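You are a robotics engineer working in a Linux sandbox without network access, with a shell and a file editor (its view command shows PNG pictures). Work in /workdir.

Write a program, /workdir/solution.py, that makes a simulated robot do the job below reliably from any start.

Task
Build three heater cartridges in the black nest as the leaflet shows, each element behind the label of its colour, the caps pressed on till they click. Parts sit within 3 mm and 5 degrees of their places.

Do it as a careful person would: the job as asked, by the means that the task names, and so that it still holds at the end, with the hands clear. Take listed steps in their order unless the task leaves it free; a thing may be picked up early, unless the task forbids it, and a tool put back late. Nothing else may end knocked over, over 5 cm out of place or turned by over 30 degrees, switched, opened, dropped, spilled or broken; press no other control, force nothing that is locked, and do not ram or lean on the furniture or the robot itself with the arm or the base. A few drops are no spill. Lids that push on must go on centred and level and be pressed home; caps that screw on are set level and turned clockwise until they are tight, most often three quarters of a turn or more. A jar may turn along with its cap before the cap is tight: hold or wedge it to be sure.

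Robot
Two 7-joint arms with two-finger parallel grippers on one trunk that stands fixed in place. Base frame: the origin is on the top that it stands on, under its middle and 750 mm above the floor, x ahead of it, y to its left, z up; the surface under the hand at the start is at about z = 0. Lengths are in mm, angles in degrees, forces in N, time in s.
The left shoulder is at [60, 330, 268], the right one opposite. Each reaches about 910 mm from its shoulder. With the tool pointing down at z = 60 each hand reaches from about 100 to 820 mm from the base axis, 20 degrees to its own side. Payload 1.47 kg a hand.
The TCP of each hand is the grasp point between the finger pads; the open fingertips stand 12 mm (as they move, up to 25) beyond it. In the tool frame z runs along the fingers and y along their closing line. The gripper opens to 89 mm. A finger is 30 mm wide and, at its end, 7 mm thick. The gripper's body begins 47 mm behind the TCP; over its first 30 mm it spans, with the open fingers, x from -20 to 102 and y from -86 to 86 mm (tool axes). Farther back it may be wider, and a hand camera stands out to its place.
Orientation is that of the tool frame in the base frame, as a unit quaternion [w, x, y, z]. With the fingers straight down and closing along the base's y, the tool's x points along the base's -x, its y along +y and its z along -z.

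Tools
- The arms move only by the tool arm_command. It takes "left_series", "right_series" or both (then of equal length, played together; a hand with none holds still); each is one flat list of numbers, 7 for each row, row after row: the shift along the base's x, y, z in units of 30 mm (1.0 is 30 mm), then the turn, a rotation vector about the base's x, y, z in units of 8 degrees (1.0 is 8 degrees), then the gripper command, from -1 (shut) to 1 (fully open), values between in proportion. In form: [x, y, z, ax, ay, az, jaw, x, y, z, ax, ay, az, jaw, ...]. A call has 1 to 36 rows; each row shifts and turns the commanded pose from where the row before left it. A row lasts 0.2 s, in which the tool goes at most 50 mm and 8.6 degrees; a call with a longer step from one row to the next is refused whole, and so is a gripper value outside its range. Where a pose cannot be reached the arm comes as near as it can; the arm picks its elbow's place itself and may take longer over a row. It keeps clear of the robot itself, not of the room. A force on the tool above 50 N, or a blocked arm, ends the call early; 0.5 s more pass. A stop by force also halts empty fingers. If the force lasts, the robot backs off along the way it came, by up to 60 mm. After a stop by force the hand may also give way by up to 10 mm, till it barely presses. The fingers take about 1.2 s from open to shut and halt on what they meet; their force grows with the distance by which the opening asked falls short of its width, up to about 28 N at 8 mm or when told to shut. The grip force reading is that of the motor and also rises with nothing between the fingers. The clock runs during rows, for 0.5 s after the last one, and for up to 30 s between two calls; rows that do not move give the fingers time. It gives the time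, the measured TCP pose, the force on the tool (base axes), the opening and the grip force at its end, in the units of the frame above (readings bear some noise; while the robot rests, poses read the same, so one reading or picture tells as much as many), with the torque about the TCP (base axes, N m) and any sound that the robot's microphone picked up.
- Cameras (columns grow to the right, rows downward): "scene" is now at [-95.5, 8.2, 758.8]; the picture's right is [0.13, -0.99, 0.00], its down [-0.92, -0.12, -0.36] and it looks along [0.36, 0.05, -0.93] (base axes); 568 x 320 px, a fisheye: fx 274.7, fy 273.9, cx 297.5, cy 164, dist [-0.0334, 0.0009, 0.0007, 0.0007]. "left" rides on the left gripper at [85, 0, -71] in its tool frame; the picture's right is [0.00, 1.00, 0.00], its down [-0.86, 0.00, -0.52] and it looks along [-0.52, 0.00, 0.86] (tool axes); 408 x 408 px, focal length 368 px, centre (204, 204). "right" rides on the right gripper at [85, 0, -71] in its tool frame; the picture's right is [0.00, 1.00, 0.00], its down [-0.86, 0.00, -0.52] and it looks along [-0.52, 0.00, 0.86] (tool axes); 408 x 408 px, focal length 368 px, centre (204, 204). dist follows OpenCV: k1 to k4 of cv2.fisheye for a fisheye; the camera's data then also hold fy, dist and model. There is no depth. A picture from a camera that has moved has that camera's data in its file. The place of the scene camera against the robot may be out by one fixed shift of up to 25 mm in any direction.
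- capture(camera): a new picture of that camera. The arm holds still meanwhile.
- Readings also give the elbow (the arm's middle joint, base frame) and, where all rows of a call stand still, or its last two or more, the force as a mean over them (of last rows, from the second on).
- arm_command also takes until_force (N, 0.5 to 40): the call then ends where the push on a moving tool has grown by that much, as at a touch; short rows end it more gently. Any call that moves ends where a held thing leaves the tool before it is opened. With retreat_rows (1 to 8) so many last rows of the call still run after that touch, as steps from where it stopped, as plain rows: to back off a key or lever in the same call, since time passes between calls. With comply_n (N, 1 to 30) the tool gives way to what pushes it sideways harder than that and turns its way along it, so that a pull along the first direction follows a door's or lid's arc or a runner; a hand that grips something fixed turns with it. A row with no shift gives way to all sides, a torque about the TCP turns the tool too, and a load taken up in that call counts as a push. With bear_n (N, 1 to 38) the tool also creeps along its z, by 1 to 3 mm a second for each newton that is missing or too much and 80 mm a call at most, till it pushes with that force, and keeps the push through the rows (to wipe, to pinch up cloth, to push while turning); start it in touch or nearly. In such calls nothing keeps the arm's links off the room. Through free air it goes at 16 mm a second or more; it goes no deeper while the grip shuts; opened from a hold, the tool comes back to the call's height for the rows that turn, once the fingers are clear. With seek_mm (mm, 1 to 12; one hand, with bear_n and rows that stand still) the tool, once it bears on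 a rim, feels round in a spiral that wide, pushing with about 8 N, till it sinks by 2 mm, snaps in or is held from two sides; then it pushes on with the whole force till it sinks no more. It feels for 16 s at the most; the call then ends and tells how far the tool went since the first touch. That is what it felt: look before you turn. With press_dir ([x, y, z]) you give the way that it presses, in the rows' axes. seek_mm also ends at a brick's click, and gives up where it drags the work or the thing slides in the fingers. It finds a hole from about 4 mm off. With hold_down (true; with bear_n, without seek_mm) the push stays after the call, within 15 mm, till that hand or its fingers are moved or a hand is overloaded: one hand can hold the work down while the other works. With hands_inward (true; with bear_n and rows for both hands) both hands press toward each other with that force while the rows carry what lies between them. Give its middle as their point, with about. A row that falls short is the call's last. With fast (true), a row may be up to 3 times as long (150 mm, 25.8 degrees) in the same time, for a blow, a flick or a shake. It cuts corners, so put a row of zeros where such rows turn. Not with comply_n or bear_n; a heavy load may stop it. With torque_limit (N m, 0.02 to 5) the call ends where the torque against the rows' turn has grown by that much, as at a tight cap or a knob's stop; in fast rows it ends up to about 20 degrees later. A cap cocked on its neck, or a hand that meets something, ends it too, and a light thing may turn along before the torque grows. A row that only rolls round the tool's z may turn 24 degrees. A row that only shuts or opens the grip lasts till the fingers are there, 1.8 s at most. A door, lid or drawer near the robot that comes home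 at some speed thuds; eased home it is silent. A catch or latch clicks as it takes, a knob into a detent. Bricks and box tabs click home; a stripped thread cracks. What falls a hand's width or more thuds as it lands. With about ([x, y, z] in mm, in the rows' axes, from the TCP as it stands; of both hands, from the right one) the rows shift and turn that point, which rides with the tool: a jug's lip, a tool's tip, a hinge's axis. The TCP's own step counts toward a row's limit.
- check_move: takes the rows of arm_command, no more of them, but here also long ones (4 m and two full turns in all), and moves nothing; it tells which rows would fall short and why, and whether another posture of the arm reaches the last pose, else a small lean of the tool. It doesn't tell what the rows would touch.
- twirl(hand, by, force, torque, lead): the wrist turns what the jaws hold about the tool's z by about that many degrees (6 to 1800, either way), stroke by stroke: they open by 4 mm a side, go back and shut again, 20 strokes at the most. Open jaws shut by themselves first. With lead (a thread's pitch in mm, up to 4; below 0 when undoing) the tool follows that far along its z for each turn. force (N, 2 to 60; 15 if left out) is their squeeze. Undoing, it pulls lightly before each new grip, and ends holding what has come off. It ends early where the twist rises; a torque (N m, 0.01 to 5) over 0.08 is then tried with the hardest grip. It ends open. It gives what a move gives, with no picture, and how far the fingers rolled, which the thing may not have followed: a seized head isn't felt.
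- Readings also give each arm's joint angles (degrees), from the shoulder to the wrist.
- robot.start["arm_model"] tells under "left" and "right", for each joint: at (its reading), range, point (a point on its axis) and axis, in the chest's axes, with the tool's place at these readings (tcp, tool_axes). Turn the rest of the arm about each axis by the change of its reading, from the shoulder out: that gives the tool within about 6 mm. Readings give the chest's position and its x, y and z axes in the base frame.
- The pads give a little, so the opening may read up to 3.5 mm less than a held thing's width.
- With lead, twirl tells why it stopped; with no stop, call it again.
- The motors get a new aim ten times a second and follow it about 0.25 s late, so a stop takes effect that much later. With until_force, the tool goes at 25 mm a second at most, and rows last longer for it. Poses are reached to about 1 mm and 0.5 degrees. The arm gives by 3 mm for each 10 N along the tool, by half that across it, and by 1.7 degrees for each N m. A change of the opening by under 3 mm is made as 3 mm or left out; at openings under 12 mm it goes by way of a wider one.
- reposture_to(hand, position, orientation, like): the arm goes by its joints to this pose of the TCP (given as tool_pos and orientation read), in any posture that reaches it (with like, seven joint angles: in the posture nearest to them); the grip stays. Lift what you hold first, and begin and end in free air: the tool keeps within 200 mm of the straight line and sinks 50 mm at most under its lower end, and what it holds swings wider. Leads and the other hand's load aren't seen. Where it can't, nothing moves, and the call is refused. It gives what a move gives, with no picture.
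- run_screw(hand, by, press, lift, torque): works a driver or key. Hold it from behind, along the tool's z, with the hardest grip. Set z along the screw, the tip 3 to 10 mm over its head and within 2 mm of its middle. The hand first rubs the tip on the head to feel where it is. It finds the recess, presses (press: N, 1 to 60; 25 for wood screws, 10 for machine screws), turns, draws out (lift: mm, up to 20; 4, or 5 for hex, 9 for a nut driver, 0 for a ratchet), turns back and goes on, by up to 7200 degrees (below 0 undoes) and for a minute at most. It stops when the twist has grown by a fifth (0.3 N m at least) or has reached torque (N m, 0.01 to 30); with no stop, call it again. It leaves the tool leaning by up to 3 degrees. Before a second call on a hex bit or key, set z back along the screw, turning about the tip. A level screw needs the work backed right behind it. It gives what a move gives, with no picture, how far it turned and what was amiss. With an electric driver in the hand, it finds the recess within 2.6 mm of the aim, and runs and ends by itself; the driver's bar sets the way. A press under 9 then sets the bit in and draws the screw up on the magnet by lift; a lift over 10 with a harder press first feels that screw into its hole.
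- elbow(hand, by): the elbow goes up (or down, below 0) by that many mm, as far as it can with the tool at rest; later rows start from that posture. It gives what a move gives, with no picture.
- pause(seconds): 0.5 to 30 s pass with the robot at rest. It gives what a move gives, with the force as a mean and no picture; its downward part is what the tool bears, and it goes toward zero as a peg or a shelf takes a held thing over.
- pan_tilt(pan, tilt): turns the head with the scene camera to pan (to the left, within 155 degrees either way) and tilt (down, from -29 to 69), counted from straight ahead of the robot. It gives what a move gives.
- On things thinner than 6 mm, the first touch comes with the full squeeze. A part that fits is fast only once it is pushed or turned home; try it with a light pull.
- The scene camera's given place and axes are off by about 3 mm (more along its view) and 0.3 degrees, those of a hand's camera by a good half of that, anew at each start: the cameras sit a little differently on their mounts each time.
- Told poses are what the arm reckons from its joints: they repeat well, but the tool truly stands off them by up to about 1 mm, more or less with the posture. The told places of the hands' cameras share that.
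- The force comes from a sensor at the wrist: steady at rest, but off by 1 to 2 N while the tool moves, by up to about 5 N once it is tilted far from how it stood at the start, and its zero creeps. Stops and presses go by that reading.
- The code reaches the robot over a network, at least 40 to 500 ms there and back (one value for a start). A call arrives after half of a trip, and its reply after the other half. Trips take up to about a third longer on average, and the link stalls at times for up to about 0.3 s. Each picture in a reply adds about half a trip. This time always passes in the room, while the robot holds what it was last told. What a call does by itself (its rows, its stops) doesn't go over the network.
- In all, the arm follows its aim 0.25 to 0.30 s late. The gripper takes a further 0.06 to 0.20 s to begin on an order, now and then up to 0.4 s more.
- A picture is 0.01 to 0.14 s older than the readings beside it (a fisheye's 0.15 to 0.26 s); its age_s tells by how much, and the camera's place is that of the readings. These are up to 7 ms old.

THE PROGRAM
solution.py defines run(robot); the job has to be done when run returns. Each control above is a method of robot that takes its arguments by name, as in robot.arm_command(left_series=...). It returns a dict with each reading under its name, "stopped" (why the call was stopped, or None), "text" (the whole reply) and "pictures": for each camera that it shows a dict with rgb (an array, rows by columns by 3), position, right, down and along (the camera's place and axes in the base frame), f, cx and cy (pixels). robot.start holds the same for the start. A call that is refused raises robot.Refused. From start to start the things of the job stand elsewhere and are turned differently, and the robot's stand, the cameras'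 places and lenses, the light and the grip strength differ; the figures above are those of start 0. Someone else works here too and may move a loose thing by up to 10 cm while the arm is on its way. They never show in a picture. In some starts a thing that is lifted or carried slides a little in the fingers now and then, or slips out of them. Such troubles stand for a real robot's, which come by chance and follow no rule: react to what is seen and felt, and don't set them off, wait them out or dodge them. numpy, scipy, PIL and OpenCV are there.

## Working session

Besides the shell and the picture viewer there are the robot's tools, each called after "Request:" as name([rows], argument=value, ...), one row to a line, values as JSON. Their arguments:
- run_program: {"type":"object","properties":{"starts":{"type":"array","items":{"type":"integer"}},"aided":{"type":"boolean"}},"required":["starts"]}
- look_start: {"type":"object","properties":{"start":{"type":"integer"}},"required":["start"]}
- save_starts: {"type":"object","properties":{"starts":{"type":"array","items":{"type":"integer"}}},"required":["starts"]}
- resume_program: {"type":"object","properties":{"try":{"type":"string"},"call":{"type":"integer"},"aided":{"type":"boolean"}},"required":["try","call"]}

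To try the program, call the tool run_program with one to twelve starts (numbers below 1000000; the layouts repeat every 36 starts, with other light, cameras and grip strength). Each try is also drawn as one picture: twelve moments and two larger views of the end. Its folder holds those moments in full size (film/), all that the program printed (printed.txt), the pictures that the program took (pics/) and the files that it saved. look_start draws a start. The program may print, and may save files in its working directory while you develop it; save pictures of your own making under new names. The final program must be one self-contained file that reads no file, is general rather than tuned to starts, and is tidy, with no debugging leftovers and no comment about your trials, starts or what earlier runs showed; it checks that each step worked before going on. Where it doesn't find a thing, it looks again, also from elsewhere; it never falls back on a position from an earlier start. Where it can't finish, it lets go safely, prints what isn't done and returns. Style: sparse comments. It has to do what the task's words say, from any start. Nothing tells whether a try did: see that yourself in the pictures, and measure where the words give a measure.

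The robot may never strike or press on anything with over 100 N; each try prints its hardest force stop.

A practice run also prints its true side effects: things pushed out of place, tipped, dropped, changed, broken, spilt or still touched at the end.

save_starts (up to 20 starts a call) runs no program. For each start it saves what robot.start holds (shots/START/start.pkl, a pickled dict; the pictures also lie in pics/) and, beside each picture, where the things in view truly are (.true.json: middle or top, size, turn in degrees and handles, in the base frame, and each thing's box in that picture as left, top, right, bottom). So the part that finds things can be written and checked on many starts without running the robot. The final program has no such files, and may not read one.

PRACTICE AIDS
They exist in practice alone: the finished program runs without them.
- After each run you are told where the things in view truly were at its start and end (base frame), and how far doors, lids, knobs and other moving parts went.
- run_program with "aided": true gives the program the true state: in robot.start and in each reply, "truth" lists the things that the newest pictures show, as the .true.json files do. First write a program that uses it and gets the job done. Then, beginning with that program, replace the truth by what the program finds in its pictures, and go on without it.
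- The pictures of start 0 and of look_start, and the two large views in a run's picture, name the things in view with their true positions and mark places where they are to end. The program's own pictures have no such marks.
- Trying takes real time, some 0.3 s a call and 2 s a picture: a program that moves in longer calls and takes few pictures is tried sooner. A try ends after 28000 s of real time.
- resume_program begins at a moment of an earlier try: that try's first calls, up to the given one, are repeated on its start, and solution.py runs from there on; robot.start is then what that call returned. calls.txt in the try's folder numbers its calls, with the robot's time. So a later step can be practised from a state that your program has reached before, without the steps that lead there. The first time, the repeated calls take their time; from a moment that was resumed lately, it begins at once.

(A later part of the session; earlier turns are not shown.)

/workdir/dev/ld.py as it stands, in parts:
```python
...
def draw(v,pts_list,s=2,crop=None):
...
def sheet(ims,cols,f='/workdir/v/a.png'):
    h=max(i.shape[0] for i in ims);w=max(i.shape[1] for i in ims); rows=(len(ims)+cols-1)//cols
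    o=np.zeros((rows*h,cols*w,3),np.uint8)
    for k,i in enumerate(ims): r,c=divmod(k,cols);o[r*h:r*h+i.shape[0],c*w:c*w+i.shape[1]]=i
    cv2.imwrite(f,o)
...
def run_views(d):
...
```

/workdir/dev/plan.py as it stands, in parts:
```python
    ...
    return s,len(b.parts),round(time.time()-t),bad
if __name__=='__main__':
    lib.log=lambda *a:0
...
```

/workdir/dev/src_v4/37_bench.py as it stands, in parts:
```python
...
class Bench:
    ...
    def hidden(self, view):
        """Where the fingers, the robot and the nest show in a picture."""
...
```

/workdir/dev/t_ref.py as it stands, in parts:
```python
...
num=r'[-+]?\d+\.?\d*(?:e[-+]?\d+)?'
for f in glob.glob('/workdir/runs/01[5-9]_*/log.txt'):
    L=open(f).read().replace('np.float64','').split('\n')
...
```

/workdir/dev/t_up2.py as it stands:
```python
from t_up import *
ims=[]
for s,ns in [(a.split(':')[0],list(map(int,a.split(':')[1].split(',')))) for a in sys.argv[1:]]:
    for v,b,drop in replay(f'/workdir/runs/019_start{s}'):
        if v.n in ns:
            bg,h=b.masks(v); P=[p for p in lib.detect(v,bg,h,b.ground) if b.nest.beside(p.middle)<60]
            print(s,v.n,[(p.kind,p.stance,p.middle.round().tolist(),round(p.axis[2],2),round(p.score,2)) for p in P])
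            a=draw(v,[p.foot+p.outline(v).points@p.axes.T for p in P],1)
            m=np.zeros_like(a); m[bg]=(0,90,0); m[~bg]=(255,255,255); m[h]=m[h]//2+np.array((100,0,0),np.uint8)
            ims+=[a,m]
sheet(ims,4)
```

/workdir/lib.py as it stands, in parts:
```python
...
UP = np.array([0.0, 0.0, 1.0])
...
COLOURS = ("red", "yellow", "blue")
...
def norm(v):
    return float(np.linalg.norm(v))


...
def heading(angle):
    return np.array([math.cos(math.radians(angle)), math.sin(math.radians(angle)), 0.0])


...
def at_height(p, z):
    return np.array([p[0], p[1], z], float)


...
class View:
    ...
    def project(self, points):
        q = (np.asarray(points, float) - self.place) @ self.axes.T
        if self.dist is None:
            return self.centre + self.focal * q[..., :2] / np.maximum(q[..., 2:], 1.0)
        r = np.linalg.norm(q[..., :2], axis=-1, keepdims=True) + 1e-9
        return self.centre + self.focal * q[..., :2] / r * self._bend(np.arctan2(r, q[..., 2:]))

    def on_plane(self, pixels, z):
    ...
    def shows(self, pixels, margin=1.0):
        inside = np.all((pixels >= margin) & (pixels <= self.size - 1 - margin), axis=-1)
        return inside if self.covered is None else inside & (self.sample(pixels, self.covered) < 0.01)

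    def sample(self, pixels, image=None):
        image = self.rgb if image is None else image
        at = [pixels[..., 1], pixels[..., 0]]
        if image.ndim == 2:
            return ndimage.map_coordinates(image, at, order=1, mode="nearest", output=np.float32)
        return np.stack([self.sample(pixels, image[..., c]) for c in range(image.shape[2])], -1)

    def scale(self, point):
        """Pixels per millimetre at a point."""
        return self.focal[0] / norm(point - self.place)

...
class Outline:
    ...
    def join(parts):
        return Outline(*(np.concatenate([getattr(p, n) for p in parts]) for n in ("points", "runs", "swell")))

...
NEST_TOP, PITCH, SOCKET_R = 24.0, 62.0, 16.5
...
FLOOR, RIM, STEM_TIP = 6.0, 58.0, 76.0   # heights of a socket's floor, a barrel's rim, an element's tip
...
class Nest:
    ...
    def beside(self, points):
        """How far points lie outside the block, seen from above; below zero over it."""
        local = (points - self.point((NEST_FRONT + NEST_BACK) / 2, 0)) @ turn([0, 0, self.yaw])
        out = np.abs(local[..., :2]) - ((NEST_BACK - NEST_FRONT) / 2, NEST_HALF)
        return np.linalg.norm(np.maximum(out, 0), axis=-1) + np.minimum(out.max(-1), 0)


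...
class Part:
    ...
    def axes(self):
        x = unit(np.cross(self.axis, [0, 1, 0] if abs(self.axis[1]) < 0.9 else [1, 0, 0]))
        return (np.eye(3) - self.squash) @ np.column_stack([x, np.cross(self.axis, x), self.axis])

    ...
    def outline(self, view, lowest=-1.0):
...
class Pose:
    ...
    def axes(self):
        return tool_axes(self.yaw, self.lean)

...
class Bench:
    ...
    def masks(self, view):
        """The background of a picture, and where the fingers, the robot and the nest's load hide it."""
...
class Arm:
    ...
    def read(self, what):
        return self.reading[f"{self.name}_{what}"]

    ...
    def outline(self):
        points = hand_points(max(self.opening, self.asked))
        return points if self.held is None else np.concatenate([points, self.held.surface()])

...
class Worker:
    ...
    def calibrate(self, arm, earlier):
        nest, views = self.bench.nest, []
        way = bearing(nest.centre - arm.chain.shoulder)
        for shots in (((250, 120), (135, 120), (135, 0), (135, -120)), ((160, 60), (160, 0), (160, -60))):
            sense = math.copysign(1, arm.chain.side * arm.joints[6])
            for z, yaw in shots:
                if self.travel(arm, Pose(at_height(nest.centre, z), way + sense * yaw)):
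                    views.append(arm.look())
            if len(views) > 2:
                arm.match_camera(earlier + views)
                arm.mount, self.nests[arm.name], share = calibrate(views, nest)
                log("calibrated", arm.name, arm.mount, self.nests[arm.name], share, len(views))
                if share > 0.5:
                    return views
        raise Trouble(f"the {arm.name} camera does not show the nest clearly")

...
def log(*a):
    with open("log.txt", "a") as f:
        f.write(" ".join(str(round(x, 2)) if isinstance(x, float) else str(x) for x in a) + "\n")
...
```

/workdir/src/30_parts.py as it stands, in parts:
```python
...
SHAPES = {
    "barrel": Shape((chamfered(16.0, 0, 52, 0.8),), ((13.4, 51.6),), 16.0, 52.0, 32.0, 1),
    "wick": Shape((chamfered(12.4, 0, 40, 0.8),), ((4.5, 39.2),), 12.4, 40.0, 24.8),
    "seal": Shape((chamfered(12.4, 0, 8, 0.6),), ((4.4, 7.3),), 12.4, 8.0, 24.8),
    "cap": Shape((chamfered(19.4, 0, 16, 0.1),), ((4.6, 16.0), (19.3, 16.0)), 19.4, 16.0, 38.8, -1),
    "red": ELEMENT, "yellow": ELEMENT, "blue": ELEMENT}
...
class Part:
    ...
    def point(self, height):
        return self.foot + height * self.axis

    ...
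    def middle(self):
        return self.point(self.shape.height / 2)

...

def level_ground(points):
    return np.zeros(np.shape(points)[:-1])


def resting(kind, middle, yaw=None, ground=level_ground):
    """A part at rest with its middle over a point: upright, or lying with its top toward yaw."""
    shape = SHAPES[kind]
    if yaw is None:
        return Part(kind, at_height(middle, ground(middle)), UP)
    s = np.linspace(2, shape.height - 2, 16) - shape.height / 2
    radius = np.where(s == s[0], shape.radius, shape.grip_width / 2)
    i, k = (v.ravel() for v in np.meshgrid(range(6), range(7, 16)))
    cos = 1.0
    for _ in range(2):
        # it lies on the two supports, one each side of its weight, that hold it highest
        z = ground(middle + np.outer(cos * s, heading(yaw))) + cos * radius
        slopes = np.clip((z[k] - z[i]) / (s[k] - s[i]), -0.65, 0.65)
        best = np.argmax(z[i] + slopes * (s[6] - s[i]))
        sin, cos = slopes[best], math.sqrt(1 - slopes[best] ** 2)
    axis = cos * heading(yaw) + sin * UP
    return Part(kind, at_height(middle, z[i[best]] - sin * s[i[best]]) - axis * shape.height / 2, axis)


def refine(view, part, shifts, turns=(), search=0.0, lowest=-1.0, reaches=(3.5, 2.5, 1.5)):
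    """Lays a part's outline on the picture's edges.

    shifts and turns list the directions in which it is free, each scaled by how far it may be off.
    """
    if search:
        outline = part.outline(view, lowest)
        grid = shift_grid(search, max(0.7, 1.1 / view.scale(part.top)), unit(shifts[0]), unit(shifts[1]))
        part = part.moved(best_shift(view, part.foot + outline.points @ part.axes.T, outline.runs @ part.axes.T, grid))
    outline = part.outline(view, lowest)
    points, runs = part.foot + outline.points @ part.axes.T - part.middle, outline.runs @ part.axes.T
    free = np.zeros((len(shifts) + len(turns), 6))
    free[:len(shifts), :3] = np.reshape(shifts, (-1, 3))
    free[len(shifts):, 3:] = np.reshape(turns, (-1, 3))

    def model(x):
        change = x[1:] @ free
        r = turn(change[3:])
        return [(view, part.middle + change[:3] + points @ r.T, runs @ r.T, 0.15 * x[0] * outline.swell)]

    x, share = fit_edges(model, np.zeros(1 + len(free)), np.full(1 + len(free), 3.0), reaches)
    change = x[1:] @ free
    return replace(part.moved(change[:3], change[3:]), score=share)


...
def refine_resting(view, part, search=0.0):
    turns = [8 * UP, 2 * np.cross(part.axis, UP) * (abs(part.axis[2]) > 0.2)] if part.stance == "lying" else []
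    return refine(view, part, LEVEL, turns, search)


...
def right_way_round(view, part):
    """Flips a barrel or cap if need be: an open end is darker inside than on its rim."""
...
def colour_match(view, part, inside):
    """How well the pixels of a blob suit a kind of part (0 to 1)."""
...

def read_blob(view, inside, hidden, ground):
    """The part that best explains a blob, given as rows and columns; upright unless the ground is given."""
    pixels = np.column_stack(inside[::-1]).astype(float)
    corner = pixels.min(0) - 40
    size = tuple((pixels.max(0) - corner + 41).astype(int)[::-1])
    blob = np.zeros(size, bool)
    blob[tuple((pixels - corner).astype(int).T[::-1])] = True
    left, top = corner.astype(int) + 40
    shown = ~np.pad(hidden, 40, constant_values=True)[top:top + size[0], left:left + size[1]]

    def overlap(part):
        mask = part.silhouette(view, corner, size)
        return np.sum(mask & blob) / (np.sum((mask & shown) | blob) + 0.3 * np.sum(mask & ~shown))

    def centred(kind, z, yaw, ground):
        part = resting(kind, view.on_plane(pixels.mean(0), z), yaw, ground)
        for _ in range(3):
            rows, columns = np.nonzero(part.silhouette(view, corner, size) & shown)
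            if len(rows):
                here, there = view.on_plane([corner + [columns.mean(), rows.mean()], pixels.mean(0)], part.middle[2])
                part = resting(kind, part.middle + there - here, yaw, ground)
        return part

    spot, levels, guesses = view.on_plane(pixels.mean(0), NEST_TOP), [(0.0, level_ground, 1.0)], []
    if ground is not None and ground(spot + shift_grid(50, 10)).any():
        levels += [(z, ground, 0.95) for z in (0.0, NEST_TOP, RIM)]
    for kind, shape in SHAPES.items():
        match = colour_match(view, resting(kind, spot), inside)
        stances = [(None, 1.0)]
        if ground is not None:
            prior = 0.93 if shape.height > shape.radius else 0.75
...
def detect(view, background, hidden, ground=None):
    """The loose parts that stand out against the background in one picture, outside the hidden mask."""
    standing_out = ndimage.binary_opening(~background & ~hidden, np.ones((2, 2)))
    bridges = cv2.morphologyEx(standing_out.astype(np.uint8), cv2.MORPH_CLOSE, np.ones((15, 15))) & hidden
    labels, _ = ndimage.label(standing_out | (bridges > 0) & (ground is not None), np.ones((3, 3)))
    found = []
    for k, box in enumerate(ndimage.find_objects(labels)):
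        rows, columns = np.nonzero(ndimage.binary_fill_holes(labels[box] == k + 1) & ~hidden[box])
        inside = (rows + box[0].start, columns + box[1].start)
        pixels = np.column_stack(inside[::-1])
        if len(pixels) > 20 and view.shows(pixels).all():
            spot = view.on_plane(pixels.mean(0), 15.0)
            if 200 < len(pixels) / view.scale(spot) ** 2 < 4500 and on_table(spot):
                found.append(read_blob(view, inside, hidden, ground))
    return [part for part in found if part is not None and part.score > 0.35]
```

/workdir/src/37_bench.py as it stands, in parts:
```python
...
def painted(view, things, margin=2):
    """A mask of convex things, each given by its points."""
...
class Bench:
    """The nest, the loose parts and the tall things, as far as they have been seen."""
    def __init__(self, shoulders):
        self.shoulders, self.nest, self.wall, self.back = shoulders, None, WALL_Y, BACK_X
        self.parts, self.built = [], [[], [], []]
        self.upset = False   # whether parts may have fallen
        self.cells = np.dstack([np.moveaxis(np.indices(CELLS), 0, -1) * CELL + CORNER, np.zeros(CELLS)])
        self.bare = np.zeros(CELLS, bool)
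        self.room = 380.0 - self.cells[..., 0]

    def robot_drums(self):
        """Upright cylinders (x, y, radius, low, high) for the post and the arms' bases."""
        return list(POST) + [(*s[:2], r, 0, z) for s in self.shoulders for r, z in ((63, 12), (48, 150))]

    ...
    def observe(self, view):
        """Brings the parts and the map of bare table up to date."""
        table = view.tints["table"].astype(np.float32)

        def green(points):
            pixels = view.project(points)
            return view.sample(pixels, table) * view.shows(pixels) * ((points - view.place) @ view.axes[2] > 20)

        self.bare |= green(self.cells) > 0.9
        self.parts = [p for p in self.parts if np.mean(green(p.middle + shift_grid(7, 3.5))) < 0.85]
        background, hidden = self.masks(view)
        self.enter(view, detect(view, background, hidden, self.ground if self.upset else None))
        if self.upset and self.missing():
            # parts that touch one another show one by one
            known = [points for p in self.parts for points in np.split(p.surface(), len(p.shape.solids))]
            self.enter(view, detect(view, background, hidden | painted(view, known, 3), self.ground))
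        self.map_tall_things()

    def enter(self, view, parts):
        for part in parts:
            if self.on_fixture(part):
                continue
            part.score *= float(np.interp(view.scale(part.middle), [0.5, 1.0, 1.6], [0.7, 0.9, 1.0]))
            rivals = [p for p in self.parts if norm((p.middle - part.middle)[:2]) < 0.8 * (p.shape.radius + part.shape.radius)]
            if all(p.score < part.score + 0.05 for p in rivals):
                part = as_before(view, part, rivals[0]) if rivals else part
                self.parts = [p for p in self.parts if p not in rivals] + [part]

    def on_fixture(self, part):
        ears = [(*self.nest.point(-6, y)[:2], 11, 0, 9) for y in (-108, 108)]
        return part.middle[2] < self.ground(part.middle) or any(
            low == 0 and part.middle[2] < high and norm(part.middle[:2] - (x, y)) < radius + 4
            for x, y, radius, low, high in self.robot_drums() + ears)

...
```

View /workdir/v/a.png

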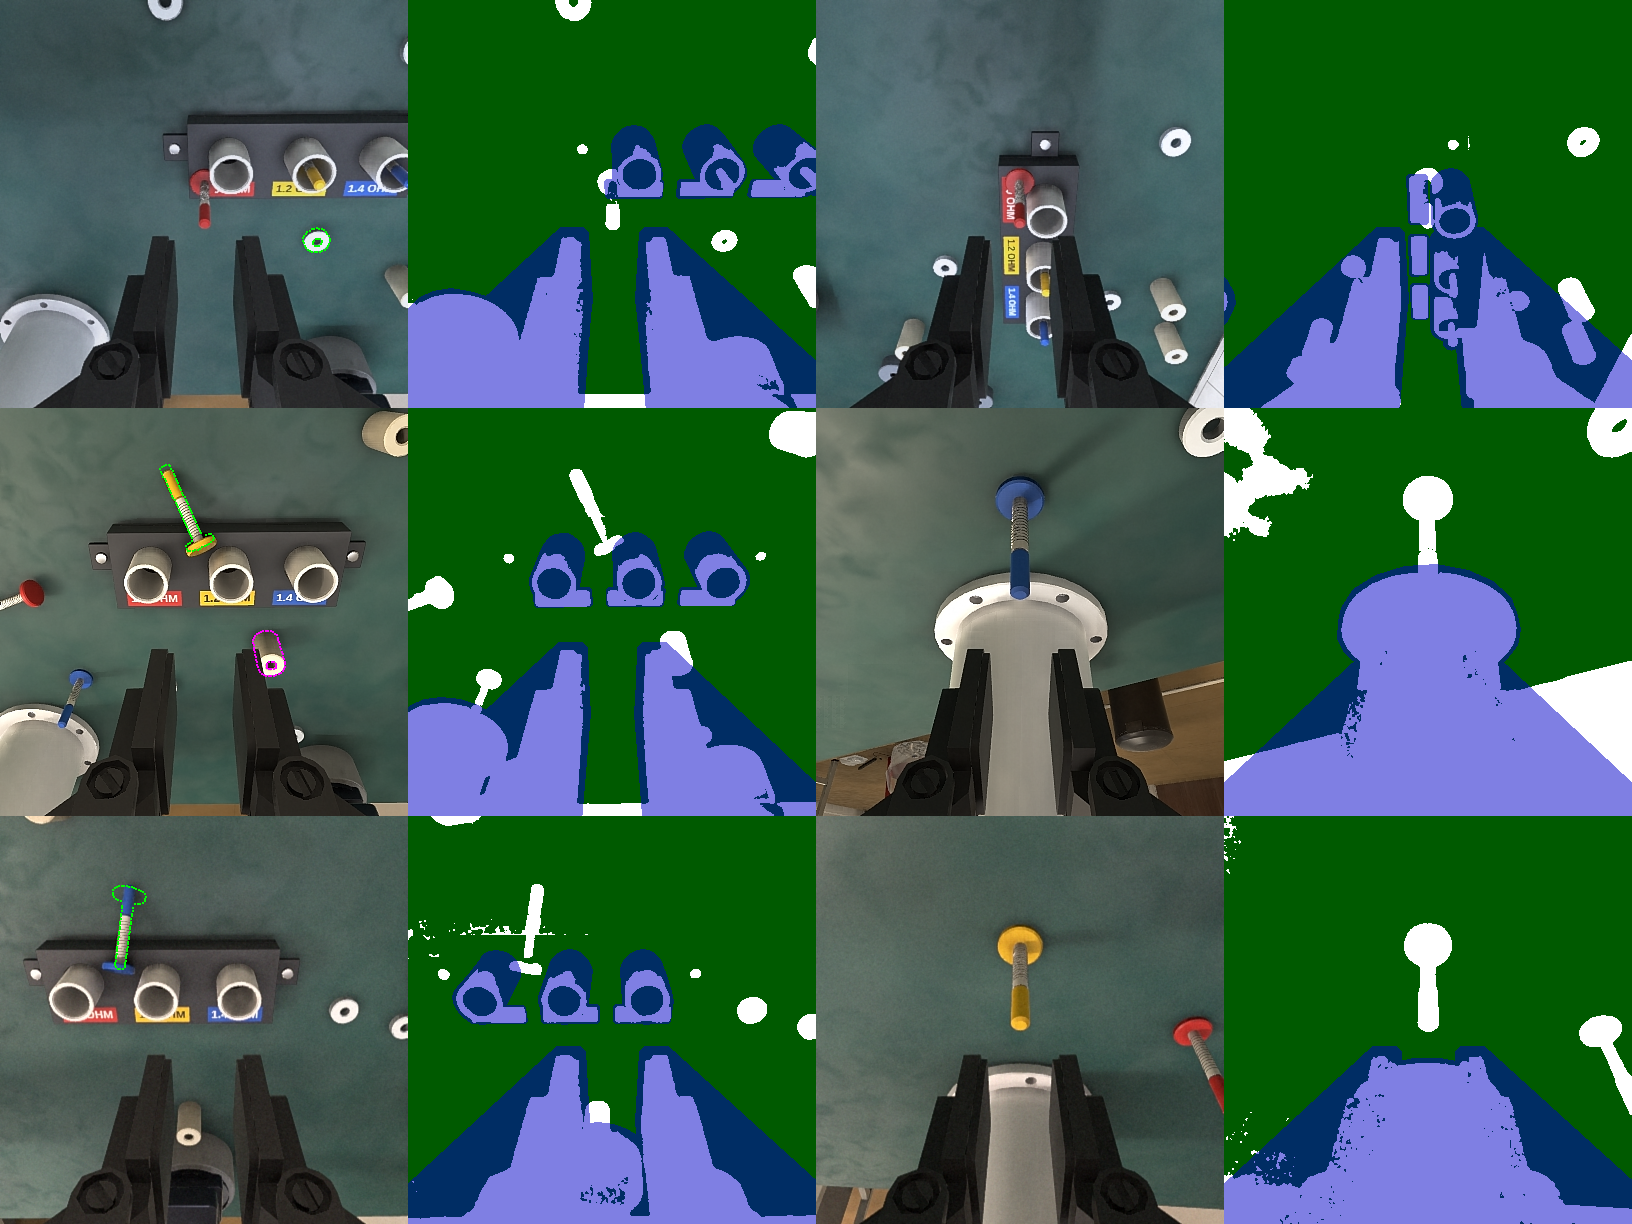

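```bash
cd /workdir; cp -r src dev/src_v5; python3 - <<'E'
import re
p='src/30_parts.py'; s=open(p).read()
s=s.replace('''    shown = ~np.pad(hidden, 40, constant_values=True)[top:top + size[0], left:left + size[1]]

    def overlap(part):
        mask = part.silhouette(view, corner, size)
        return np.sum(mask & blob) / (np.sum((mask & shown) | blob) + 0.3 * np.sum(mask & ~shown))

    def centred(kind, z, yaw, ground):
        part = resting(kind, view.on_plane(pixels.mean(0), z), yaw, ground)
        for _ in range(3):
            rows, columns = np.nonzero(part.silhouette(view, corner, size) & shown)
''','''    shown = ~np.pad(hidden, 40, constant_values=True)[top:top + size[0], left:left + size[1]]
    raised = (ground or level_ground)(view.on_plane(corner + np.indices(size).T.swapaxes(0, 1)[..., ::-1], NEST_TOP)) > 0

    def silhouette(part):
        return part.silhouette(view, corner, size) & ~(raised & (part.middle[2] < NEST_TOP - 7))

    def overlap(part):
        mask = silhouette(part)
        return np.sum(mask & blob) / (np.sum((mask & shown) | blob) + 0.3 * np.sum(mask & ~shown))

    def centred(kind, z, yaw, ground):
        part = resting(kind, view.on_plane(pixels.mean(0), z), yaw, ground)
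        for _ in range(3):
            rows, columns = np.nonzero(silhouette(part) & shown)
''')
s=s.replace("np.indices(size).T.swapaxes(0, 1)[..., ::-1]","np.dstack(np.indices(size)[::-1])")
s=s.replace('''    bridges = cv2.morphologyEx(standing_out.astype(np.uint8), cv2.MORPH_CLOSE, np.ones((15, 15))) & hidden
    labels, _ = ndimage.label(standing_out | (bridges > 0) & (ground is not None), np.ones((3, 3)))
''','''    joined = standing_out
    if ground is not None:
        joined = ndimage.binary_closing(joined, np.ones((5, 5))) | joined | ndimage.binary_dilation(joined, iterations=8) & hidden
    labels, _ = ndimage.label(joined, np.ones((3, 3)))
''')
open(p,'w').write(s)
E
sh mk.sh; cd dev; python3 t_up2.py 6:64,65,66 16:46 28:106; python3 t_up.py 34 35 1 6 11 28 16 33 27 30 7 3
```

```text
6 64 [('red', 'lying', [257.0, 150.0, 8.0], np.float64(-0.13), np.float64(0.37)), ('seal', 'upright', [198.0, 38.0, 4.0], np.float64(1.0), np.float64(0.74))]
6 65 []
6 66 [('red', 'lying', [292.0, 183.0, 8.0], np.float64(-0.13), np.float64(0.42))]
16 46 [('yellow', 'lying', [343.0, 156.0, 19.0], np.float64(-0.39), np.float64(0.59)), ('wick', 'upright', [205.0, 80.0, 20.0], np.float64(1.0), np.float64(0.39))]
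28 106 [('blue', 'lying', [285.0, 47.0, 8.0], np.float64(-0.13), np.float64(0.57))]
019_start34 9 views 12s
 n29 wick upright [354.  36.  20.] ax1.00 s0.85
 n31 wick upright [353.  36.  20.] ax1.00 s0.89
 n43 wick upright [354.  36.  20.] ax1.00 s0.93
 n43 red upright [276. 103.  57.] ax1.00 s0.61
 n45 wick upright [355.  36.  20.] ax1.00 s0.92
 n45 red upright [278. 105.  57.] ax1.00 s0.67
 n92 wick upright [354.  36.  20.] ax1.00 s0.89
 n92 yellow upright [279.  44.  57.] ax1.00 s0.63
 n92 red upright [277. 104.  57.] ax1.00 s0.54
 n93 red upright [278. 103.  57.] ax1.00 s0.42
 n93 wick upright [354.  35.  20.] ax1.00 s0.92
 n94 yellow upright [281.  45.  57.] ax1.00 s0.57
 n94 wick upright [355.  36.  20.] ax1.00 s0.93
 n94 red lying [287. 117.  21.] ax-0.58 s0.40
019_start35 3 views 3s
 n26 barrel lying [227.  71.  16.] ax-0.00 s0.36
/019_start1 12 views 12s
 n54 red upright [279.  56.  57.] ax1.00 s0.70
/019_start6 9 views 6s
 n64 red lying [257. 150.   8.] ax-0.13 s0.37
019_start11 12 views 7s
 n53 yellow lying [158.  38.  26.] ax0.52 s0.36
 n54 yellow lying [143.  51.  19.] ax-0.50 s0.43
 n55 yellow lying [161.  34.  29.] ax0.59 s0.38
 n62 yellow lying [140.  49.  19.] ax-0.52 s0.54
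019_start28 9 views 6s
 n21 barrel upright [244. 110.  50.] ax1.00 s0.46
 n22 barrel upright [245. 109.  50.] ax1.00 s0.58
 n23 barrel upright [245. 111.  50.] ax1.00 s0.44
 n106 blue lying [285.  47.   8.] ax-0.13 s0.57
019_start16 12 views 5s
 n46 yellow lying [343. 156.  19.] ax-0.39 s0.59
019_start33 8 views 6s

019_start27 15 views 10s
 n27 seal upright [358. -17.   4.] ax1.00 s0.86
 n28 seal upright [359. -18.   4.] ax1.00 s0.91
 n29 seal upright [359. -17.   4.] ax1.00 s0.86
 n52 seal upright [358. -17.   4.] ax1.00 s0.89
 n53 seal upright [358. -18.   4.] ax1.00 s0.90
 n54 seal upright [358. -19.   4.] ax1.00 s0.78
 n58 seal upright [358. -17.   4.] ax1.00 s0.89
 n109 cap upright [237. -35.   8.] ax1.00 s0.68
 n110 cap upright [237. -34.   8.] ax1.00 s0.88
019_start30 15 views 8s
 n87 cap inverted [ 241. -151.    8.] ax-1.00 s0.75
 n88 cap inverted [ 241. -151.    8.] ax-1.00 s0.84
/019_start7 6 views 5s
 n26 barrel lying [280.  80.  40.] ax-0.00 s0.45
/019_start3 6 views 3s
```

View /workdir/v/a.png

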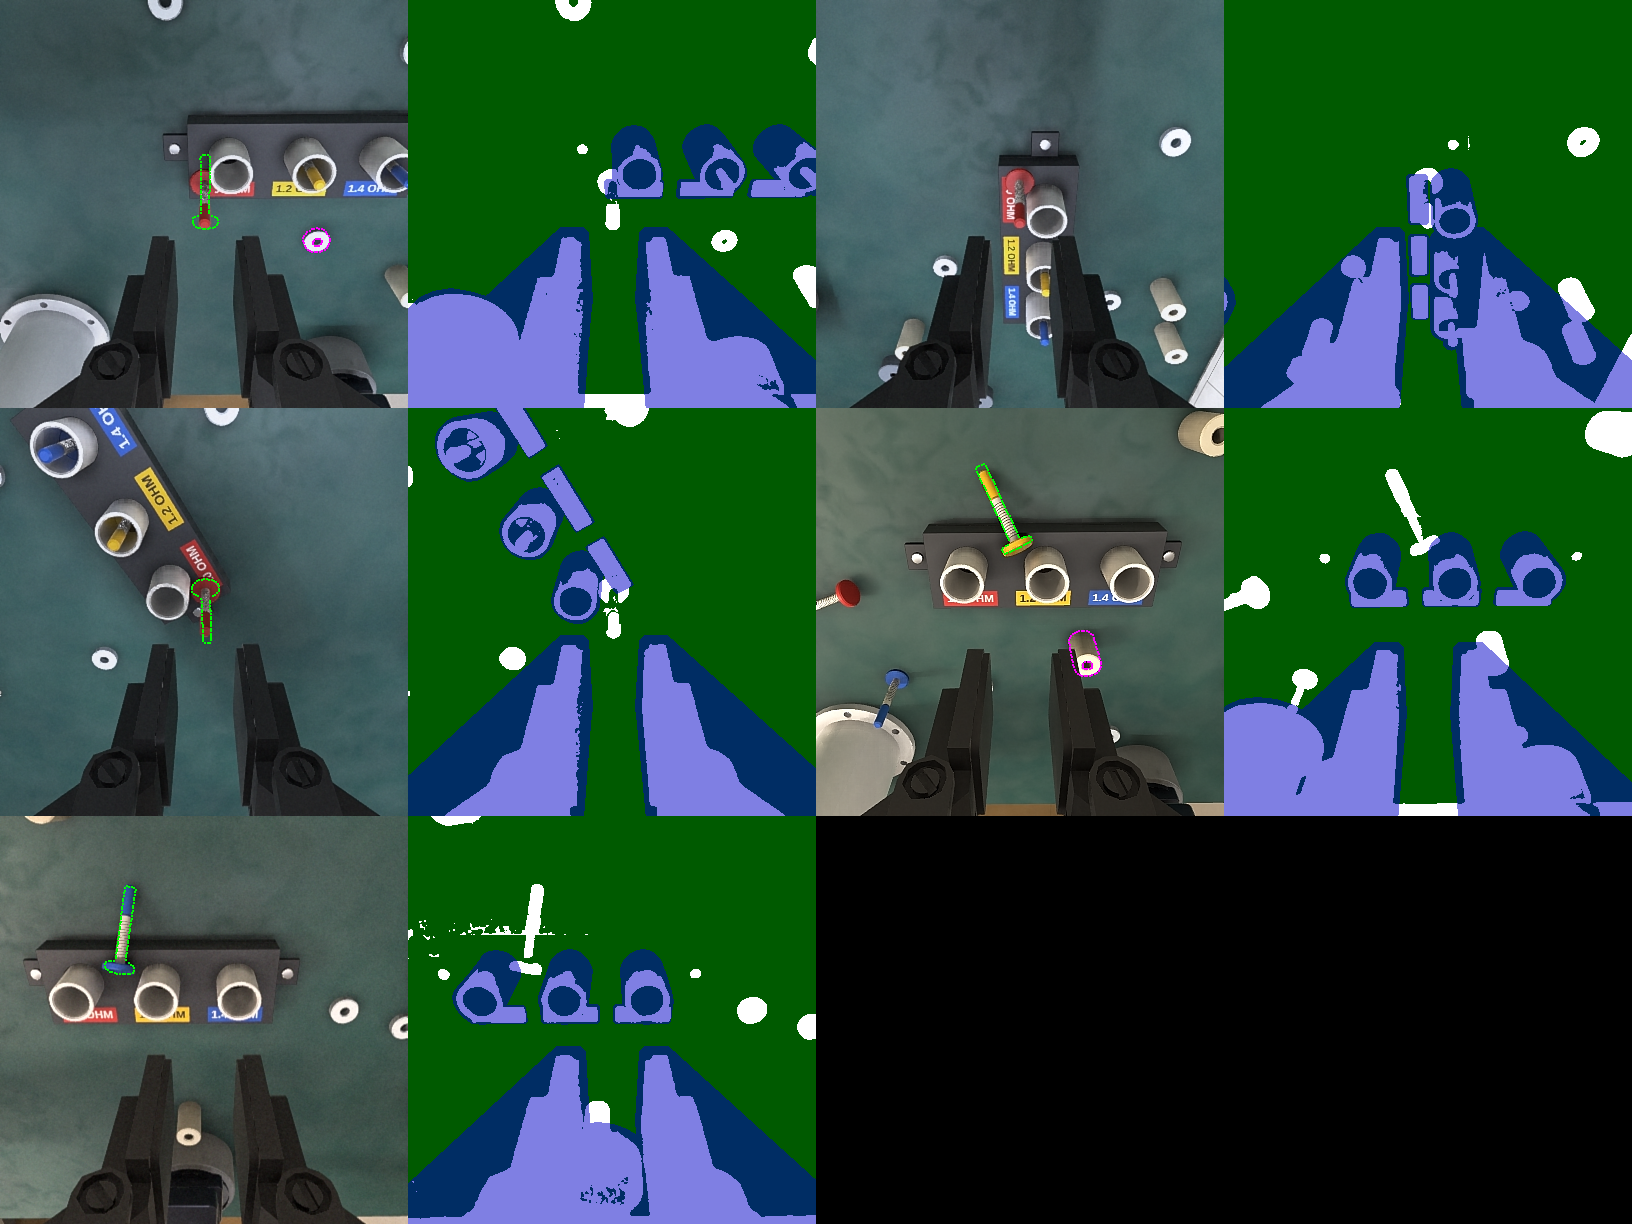

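```bash
cd /workdir; python3 - <<'E'
p='src/30_parts.py'; s=open(p).read()
a=s.index('def level_ground'); b=s.index('def refine(')
s=s[:a]+'''def level_ground(points):
    return np.zeros(np.shape(points)[:-1])


def resting(kind, middle, yaw=None, ground=level_ground):
    """A part at rest with its middle over a point: upright, or lying with its top toward yaw."""
    shape = SHAPES[kind]
    if yaw is None:
        return Part(kind, at_height(middle, ground(middle)), UP)
    s = np.linspace(2, shape.height - 2, 16) - shape.height / 2
    radius = np.where(s == s[0], shape.radius, shape.grip_width / 2)
    i, k = (v.ravel() for v in np.meshgrid(range(6), range(7, 16)))
    sin, cos = 0.0, 1.0
    for _ in range(2):
        # it lies on the two supports, one each side of its weight, that hold it highest
        z = ground(middle + np.outer(cos * s + sin * radius, heading(yaw))) + cos * radius
        slopes = np.clip((z[k] - z[i]) / (s[k] - s[i]), -0.65, 0.65)
        best = np.argmax(z[i] + slopes * (s[6] - s[i]))
        sin, cos = slopes[best], math.sqrt(1 - slopes[best] ** 2)
    axis = cos * heading(yaw) + sin * UP
    return Part(kind, at_height(middle, z[i[best]] - sin * s[i[best]]) - axis * shape.height / 2, axis)


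'''+s[b:]
a=s.index('def read_blob'); 
s=s[:a]+'''def read_blob(view, inside, hidden, bench):
    """The part that best explains a blob, given as rows and columns."""
    pixels = np.column_stack(inside[::-1]).astype(float)
    corner = pixels.min(0) - 40
    size = tuple((pixels.max(0) - corner + 41).astype(int)[::-1])
    blob = np.zeros(size, bool)
    blob[tuple((pixels - corner).astype(int).T[::-1])] = True
    left, top = corner.astype(int) + 40
    shown = ~np.pad(hidden, 40, constant_values=True)[top:top + size[0], left:left + size[1]]
    nest_top = bench.nest.beside(view.on_plane(corner + np.dstack(np.indices(size)[::-1]), NEST_TOP)) < 0

    def silhouette(part):
        return part.silhouette(view, corner, size) & ~(nest_top & (part.middle[2] < NEST_TOP - 7))

    def overlap(part):
        mask = silhouette(part)
        return np.sum(mask & blob) / (np.sum((mask & shown) | blob) + 0.3 * np.sum(mask & ~shown))

    def centred(kind, z, yaw, ground):
        part = resting(kind, view.on_plane(pixels.mean(0), z), yaw, ground)
        for _ in range(3):
            rows, columns = np.nonzero(silhouette(part) & shown)
            if len(rows):
                here, there = view.on_plane([corner + [columns.mean(), rows.mean()], pixels.mean(0)], part.middle[2])
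                part = resting(kind, part.middle + there - here, yaw, ground)
        return part

    spot, levels, guesses = view.on_plane(pixels.mean(0), NEST_TOP), [(0.0, level_ground, 1.0)], []
    if bench.upset and bench.nest.beside(spot) < 50:
        levels += [(z, bench.ground, 0.97) for z in (0.0, NEST_TOP, RIM)]
    for kind, shape in SHAPES.items():
        match = colour_match(view, resting(kind, spot), inside)
        stances = [(None, 1.0)]
        if bench.upset:
            prior = 0.93 if shape.height > shape.radius else 0.75
            stances += [(yaw, prior) for yaw in range(0, 360 if kind in COLOURS else 180, 12)]
        for z, ground, likely in levels if match > 0.35 else []:
            parts = [(centred(kind, z + shape.height / 3, yaw, ground), prior) for yaw, prior in stances[:1 if z == RIM else None]]
            guesses += sorted(((overlap(p) * bench.credit(p), match * prior * likely, p) for p, prior in parts), key=lambda g: -g[0])[:3]
    best = None
    for fit, match, part in sorted(guesses, key=lambda g: -g[0] * g[1])[:3 + len(levels)]:
        if fit > 0.4:
            part = refine_resting(view, part)
            part.score = match * overlap(part) * bench.credit(part) * (0.35 + 0.65 * part.score)
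            best = part if best is None or part.score > best.score else best
    return right_way_round(view, best) if bench.upset and best is not None else best


def on_table(p):
    return -200 < p[0] < 720 and abs(p[1]) < 560


def detect(view, background, hidden, bench):
    """The loose parts that stand out against the background in one picture, outside the hidden mask."""
    joined = ndimage.binary_opening(~background & ~hidden, np.ones((2, 2)))
    if bench.upset:
        joined |= ndimage.binary_closing(joined, np.ones((5, 5))) | ndimage.binary_dilation(joined, iterations=8) & hidden
    labels, _ = ndimage.label(joined, np.ones((3, 3)))
    found = []
    for k, box in enumerate(ndimage.find_objects(labels)):
        rows, columns = np.nonzero(ndimage.binary_fill_holes(labels[box] == k + 1) & ~hidden[box])
        inside = (rows + box[0].start, columns + box[1].start)
        pixels = np.column_stack(inside[::-1])
        if len(pixels) > 20 and view.shows(pixels).all():
            spot = view.on_plane(pixels.mean(0), 15.0)
            if 200 < len(pixels) / view.scale(spot) ** 2 < 4500 and on_table(spot):
                found.append(read_blob(view, inside, hidden, bench))
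    return [part for part in found if part is not None and part.score > 0.35]


'''
open(p,'w').write(s)
p='src/37_bench.py'; s=open(p).read()
s=s.replace('''        self.upset = False   # whether parts may have fallen
''','''        self.upset = False   # whether parts may have fallen
        self.witnesses = []   # the latest views since anything was moved, each with a mask of empty background
''')
s=s.replace('''        self.enter(view, detect(view, background, hidden, self.ground if self.upset else None))
''','''        if self.upset:
            empty = ~ndimage.binary_dilation(ndimage.binary_fill_holes(~background) | hidden, iterations=3)
            self.witnesses = self.witnesses[-3:] + [(view, empty.astype(np.float32))]
            self.parts = [p for p in self.parts if self.nest.beside(p.middle) > 45 or self.credit(p) > 0.7]
        self.enter(view, detect(view, background, hidden, self))
''')
s=s.replace("hidden | painted(view, known, 3), self.ground))","hidden | painted(view, known, 3), self))")
s=s.replace('''    def enter(self, view, parts):''','''    def credit(self, part):
        """How well a part's place agrees with the nest and with the latest views (0 to 1)."""
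        points = np.linspace(part.point(2), part.point(part.shape.height - 2), 12)
        credit = float(np.mean(points[:, 2] < self.ground(points)) < 0.1)
        for view, empty in self.witnesses:
            pixels = view.project(points)
            behind = (points[:, 2] < NEST_TOP) & (self.nest.beside(view.on_plane(pixels, NEST_TOP)) < 2)
            credit *= 1 - np.mean(view.sample(pixels, empty) * view.shows(pixels) * ~behind)
        return credit

    def enter(self, view, parts):''')
s=s.replace('''        return part.middle[2] < self.ground(part.middle) or any(
            low == 0 and part.middle[2] < high and norm(part.middle[:2] - (x, y)) < radius + 4
            for x, y, radius, low, high in self.robot_drums() + ears)''','''        return any(low == 0 and part.middle[2] < high and norm(part.middle[:2] - (x, y)) < radius + 4
                   for x, y, radius, low, high in self.robot_drums() + ears)''')
open(p,'w').write(s)
E
sh mk.sh; cd dev; cat > t_up.py <<'E'
# replays the views of a run with the bench upset; lists what is known on or near the nest
from plan import *
import re
lib.log=lambda *a:0
def replay(d):
    L=open(d+'/log.txt').read().replace('np.float64','').split('\n'); V={v.n:v for v in run_views(d)}
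    b=lib.Bench([np.array([60,330,268.]),np.array([60,-330,268.])]); nests={}; drop=0
    for l in L:
        if l.startswith('calibrated'):
            m=re.search(r'array\(\[(.*?)\]\), yaw=\((.*?)\), colours=(\(.*?\))',l)
            b.nest=lib.Nest(np.array(eval('['+m[1]+']')),float(m[2]),eval(m[3]))
        elif l.startswith('BUILT'): b.built[int(l.split()[2])].append(l.split()[1]); drop=0
        elif l.startswith('DROPPED'): drop=4; b.upset=True; b.witnesses=[]; b.parts=[]
        elif l.startswith('PIC') and b.upset: yield V[int(l.split()[1])],b,drop; drop=max(drop-1,0)
def one(d):
    out=[]; t=time.time(); n=0
    for v,b,drop in replay(d):
        if not drop or v.held is not None: continue
        n+=1; b.observe(v)
        o=[f"{p.kind} {p.stance} {p.middle.round()} ax{p.axis[2]:.2f} s{p.score:.2f}" for p in b.parts if b.nest.beside(p.middle)<35 and (p.stance!='upright' or p.foot[2]>1 or p.kind in lib.COLOURS)]
        if o: out.append(f" n{v.n} "+'; '.join(o))
    return d[-11:]+f' {n} views {time.time()-t:.0f}s\n'+'\n'.join(out)
if __name__=='__main__':
    for r in Pool(2).imap(one,[f'/workdir/runs/019_start{s}' for s in sys.argv[1:]]): print(r,flush=True)
E
python3 t_up.py 34 35 1 6 11 28 16 33 27 30 7 3
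```

```text
019_start34 12 views 17s
 n43 red upright [276. 103.  57.] ax1.00 s0.60
 n44 red upright [276. 103.  57.] ax1.00 s0.60
 n45 red upright [278. 105.  57.] ax1.00 s0.61
 n46 red upright [278. 105.  57.] ax1.00 s0.61
 n92 yellow upright [279.  44.  57.] ax1.00 s0.61; red upright [277. 104.  57.] ax1.00 s0.52
 n93 yellow upright [279.  44.  57.] ax1.00 s0.61; red upright [277. 104.  57.] ax1.00 s0.52
 n94 yellow upright [279.  44.  57.] ax1.00 s0.61; red upright [277. 104.  57.] ax1.00 s0.52
 n95 yellow upright [279.  44.  57.] ax1.00 s0.61; red upright [277. 103.  57.] ax1.00 s0.58
019_start35 4 views 4s
 n26 barrel lying [227.  70.  16.] ax-0.00 s0.32
 n27 barrel lying [227.  70.  16.] ax-0.00 s0.32
 n28 barrel lying [227.  70.  16.] ax-0.00 s0.32
/019_start1 16 views 16s
 n54 red upright [279.  56.  57.] ax1.00 s0.68
 n55 red upright [279.  56.  57.] ax1.00 s0.68
/019_start6 11 views 11s
 n67 red upright [273. 152.  57.] ax1.00 s0.38
019_start11 14 views 11s
 n53 yellow lying [149.  57.  21.] ax-0.54 s0.36
 n54 yellow lying [144.  50.  20.] ax-0.56 s0.57
 n55 yellow lying [144.  50.  20.] ax-0.56 s0.57
 n56 yellow lying [144.  50.  20.] ax-0.56 s0.57
 n62 yellow lying [140.  49.  19.] ax-0.52 s0.51
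 n63 yellow lying [140.  49.  19.] ax-0.52 s0.51
 n64 yellow lying [140.  49.  19.] ax-0.52 s0.51
019_start28 12 views 9s
 n21 barrel upright [244. 110.  50.] ax1.00 s0.45
 n22 barrel upright [245. 109.  50.] ax1.00 s0.57
 n23 barrel upright [245. 109.  50.] ax1.00 s0.57
 n24 barrel upright [245. 109.  50.] ax1.00 s0.57
 n106 blue lying [292.  44.  22.] ax0.30 s0.41
 n107 blue lying [292.  44.  22.] ax0.30 s0.41
 n108 blue lying [292.  44.  22.] ax0.30 s0.41
 n109 blue lying [292.  44.  22.] ax0.30 s0.41
019_start16 14 views 6s
 n46 yellow lying [343. 156.  19.] ax-0.39 s0.57
 n47 yellow lying [343. 156.  19.] ax-0.39 s0.57
 n48 yellow lying [343. 156.  19.] ax-0.39 s0.57
 n49 yellow lying [343. 156.  19.] ax-0.39 s0.57
019_start33 9 views 6s

019_start27 20 views 13s

019_start30 16 views 9s
 n87 cap inverted [ 240. -151.    8.] ax-1.00 s0.68
 n88 cap inverted [ 241. -151.    8.] ax-1.00 s0.84
 n89 cap inverted [ 241. -151.    8.] ax-1.00 s0.84
 n90 cap inverted [ 241. -151.    8.] ax-1.00 s0.84
/019_start7 8 views 8s
 n25 barrel lying [264.  88.  36.] ax-0.00 s0.41
 n26 barrel lying [280.  80.  40.] ax-0.00 s0.39
 n28 barrel lying [268.  87.  40.] ax0.00 s0.42
/019_start3 8 views 5s
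```

```bash
cd /workdir/dev; cat > t_up2.py <<'E'
from t_up import *
ims=[]
for s,ns in [(a.split(':')[0],list(map(int,a.split(':')[1].split(',')))) for a in sys.argv[1:]]:
    for v,b,drop in replay(f'/workdir/runs/019_start{s}'):
        if v.n in ns:
            b.observe(v); bg,h=b.masks(v); P=[p for p in b.parts if b.nest.beside(p.middle)<60]
            print(s,v.n,[(p.kind,p.stance,p.middle.round().tolist(),float(round(p.axis[2],2)),float(round(p.score,2))) for p in P])
            a=draw(v,[p.foot+p.outline(v).points@p.axes.T for p in P],1)
            m=np.zeros_like(a); m[bg]=(0,90,0); m[~bg]=(255,255,255); m[h]=m[h]//2+np.array((100,0,0),np.uint8)
            ims+=[a,m]
sheet(ims,4)
E
grep -E "^(PIC|DROPPED)" ../runs/019_start33/log.txt | grep -A1 DROPPED; python3 t_up2.py 28:106 35:25,26 7:25,26,27
```

```text
DROPPED barrel [271.56 197.02 125.68]
PIC 21 left
--
DROPPED barrel [283.51 207.86 125.76]
PIC 30 left
--
DROPPED yellow [274.7  139.9  133.52]
PIC 63 left
28 106 [('blue', 'lying', [292.0, 44.0, 22.0], 0.3, 0.41)]
35 25 [('seal', 'upright', [366.0, 71.0, 4.0], 1.0, 0.9)]
35 26 [('seal', 'upright', [366.0, 71.0, 4.0], 1.0, 0.9), ('seal', 'upright', [383.0, 138.0, 4.0], 1.0, 0.8), ('barrel', 'lying', [227.0, 70.0, 16.0], -0.0, 0.32)]
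7 25 [('barrel', 'lying', [264.0, 88.0, 36.0], -0.0, 0.41), ('wick', 'upright', [204.0, -24.0, 20.0], 1.0, 0.83)]
7 26 [('barrel', 'lying', [280.0, 80.0, 40.0], -0.0, 0.39), ('wick', 'upright', [204.0, -25.0, 20.0], 1.0, 0.86)]
7 27 [('wick', 'upright', [204.0, -25.0, 20.0], 1.0, 0.86)]
```

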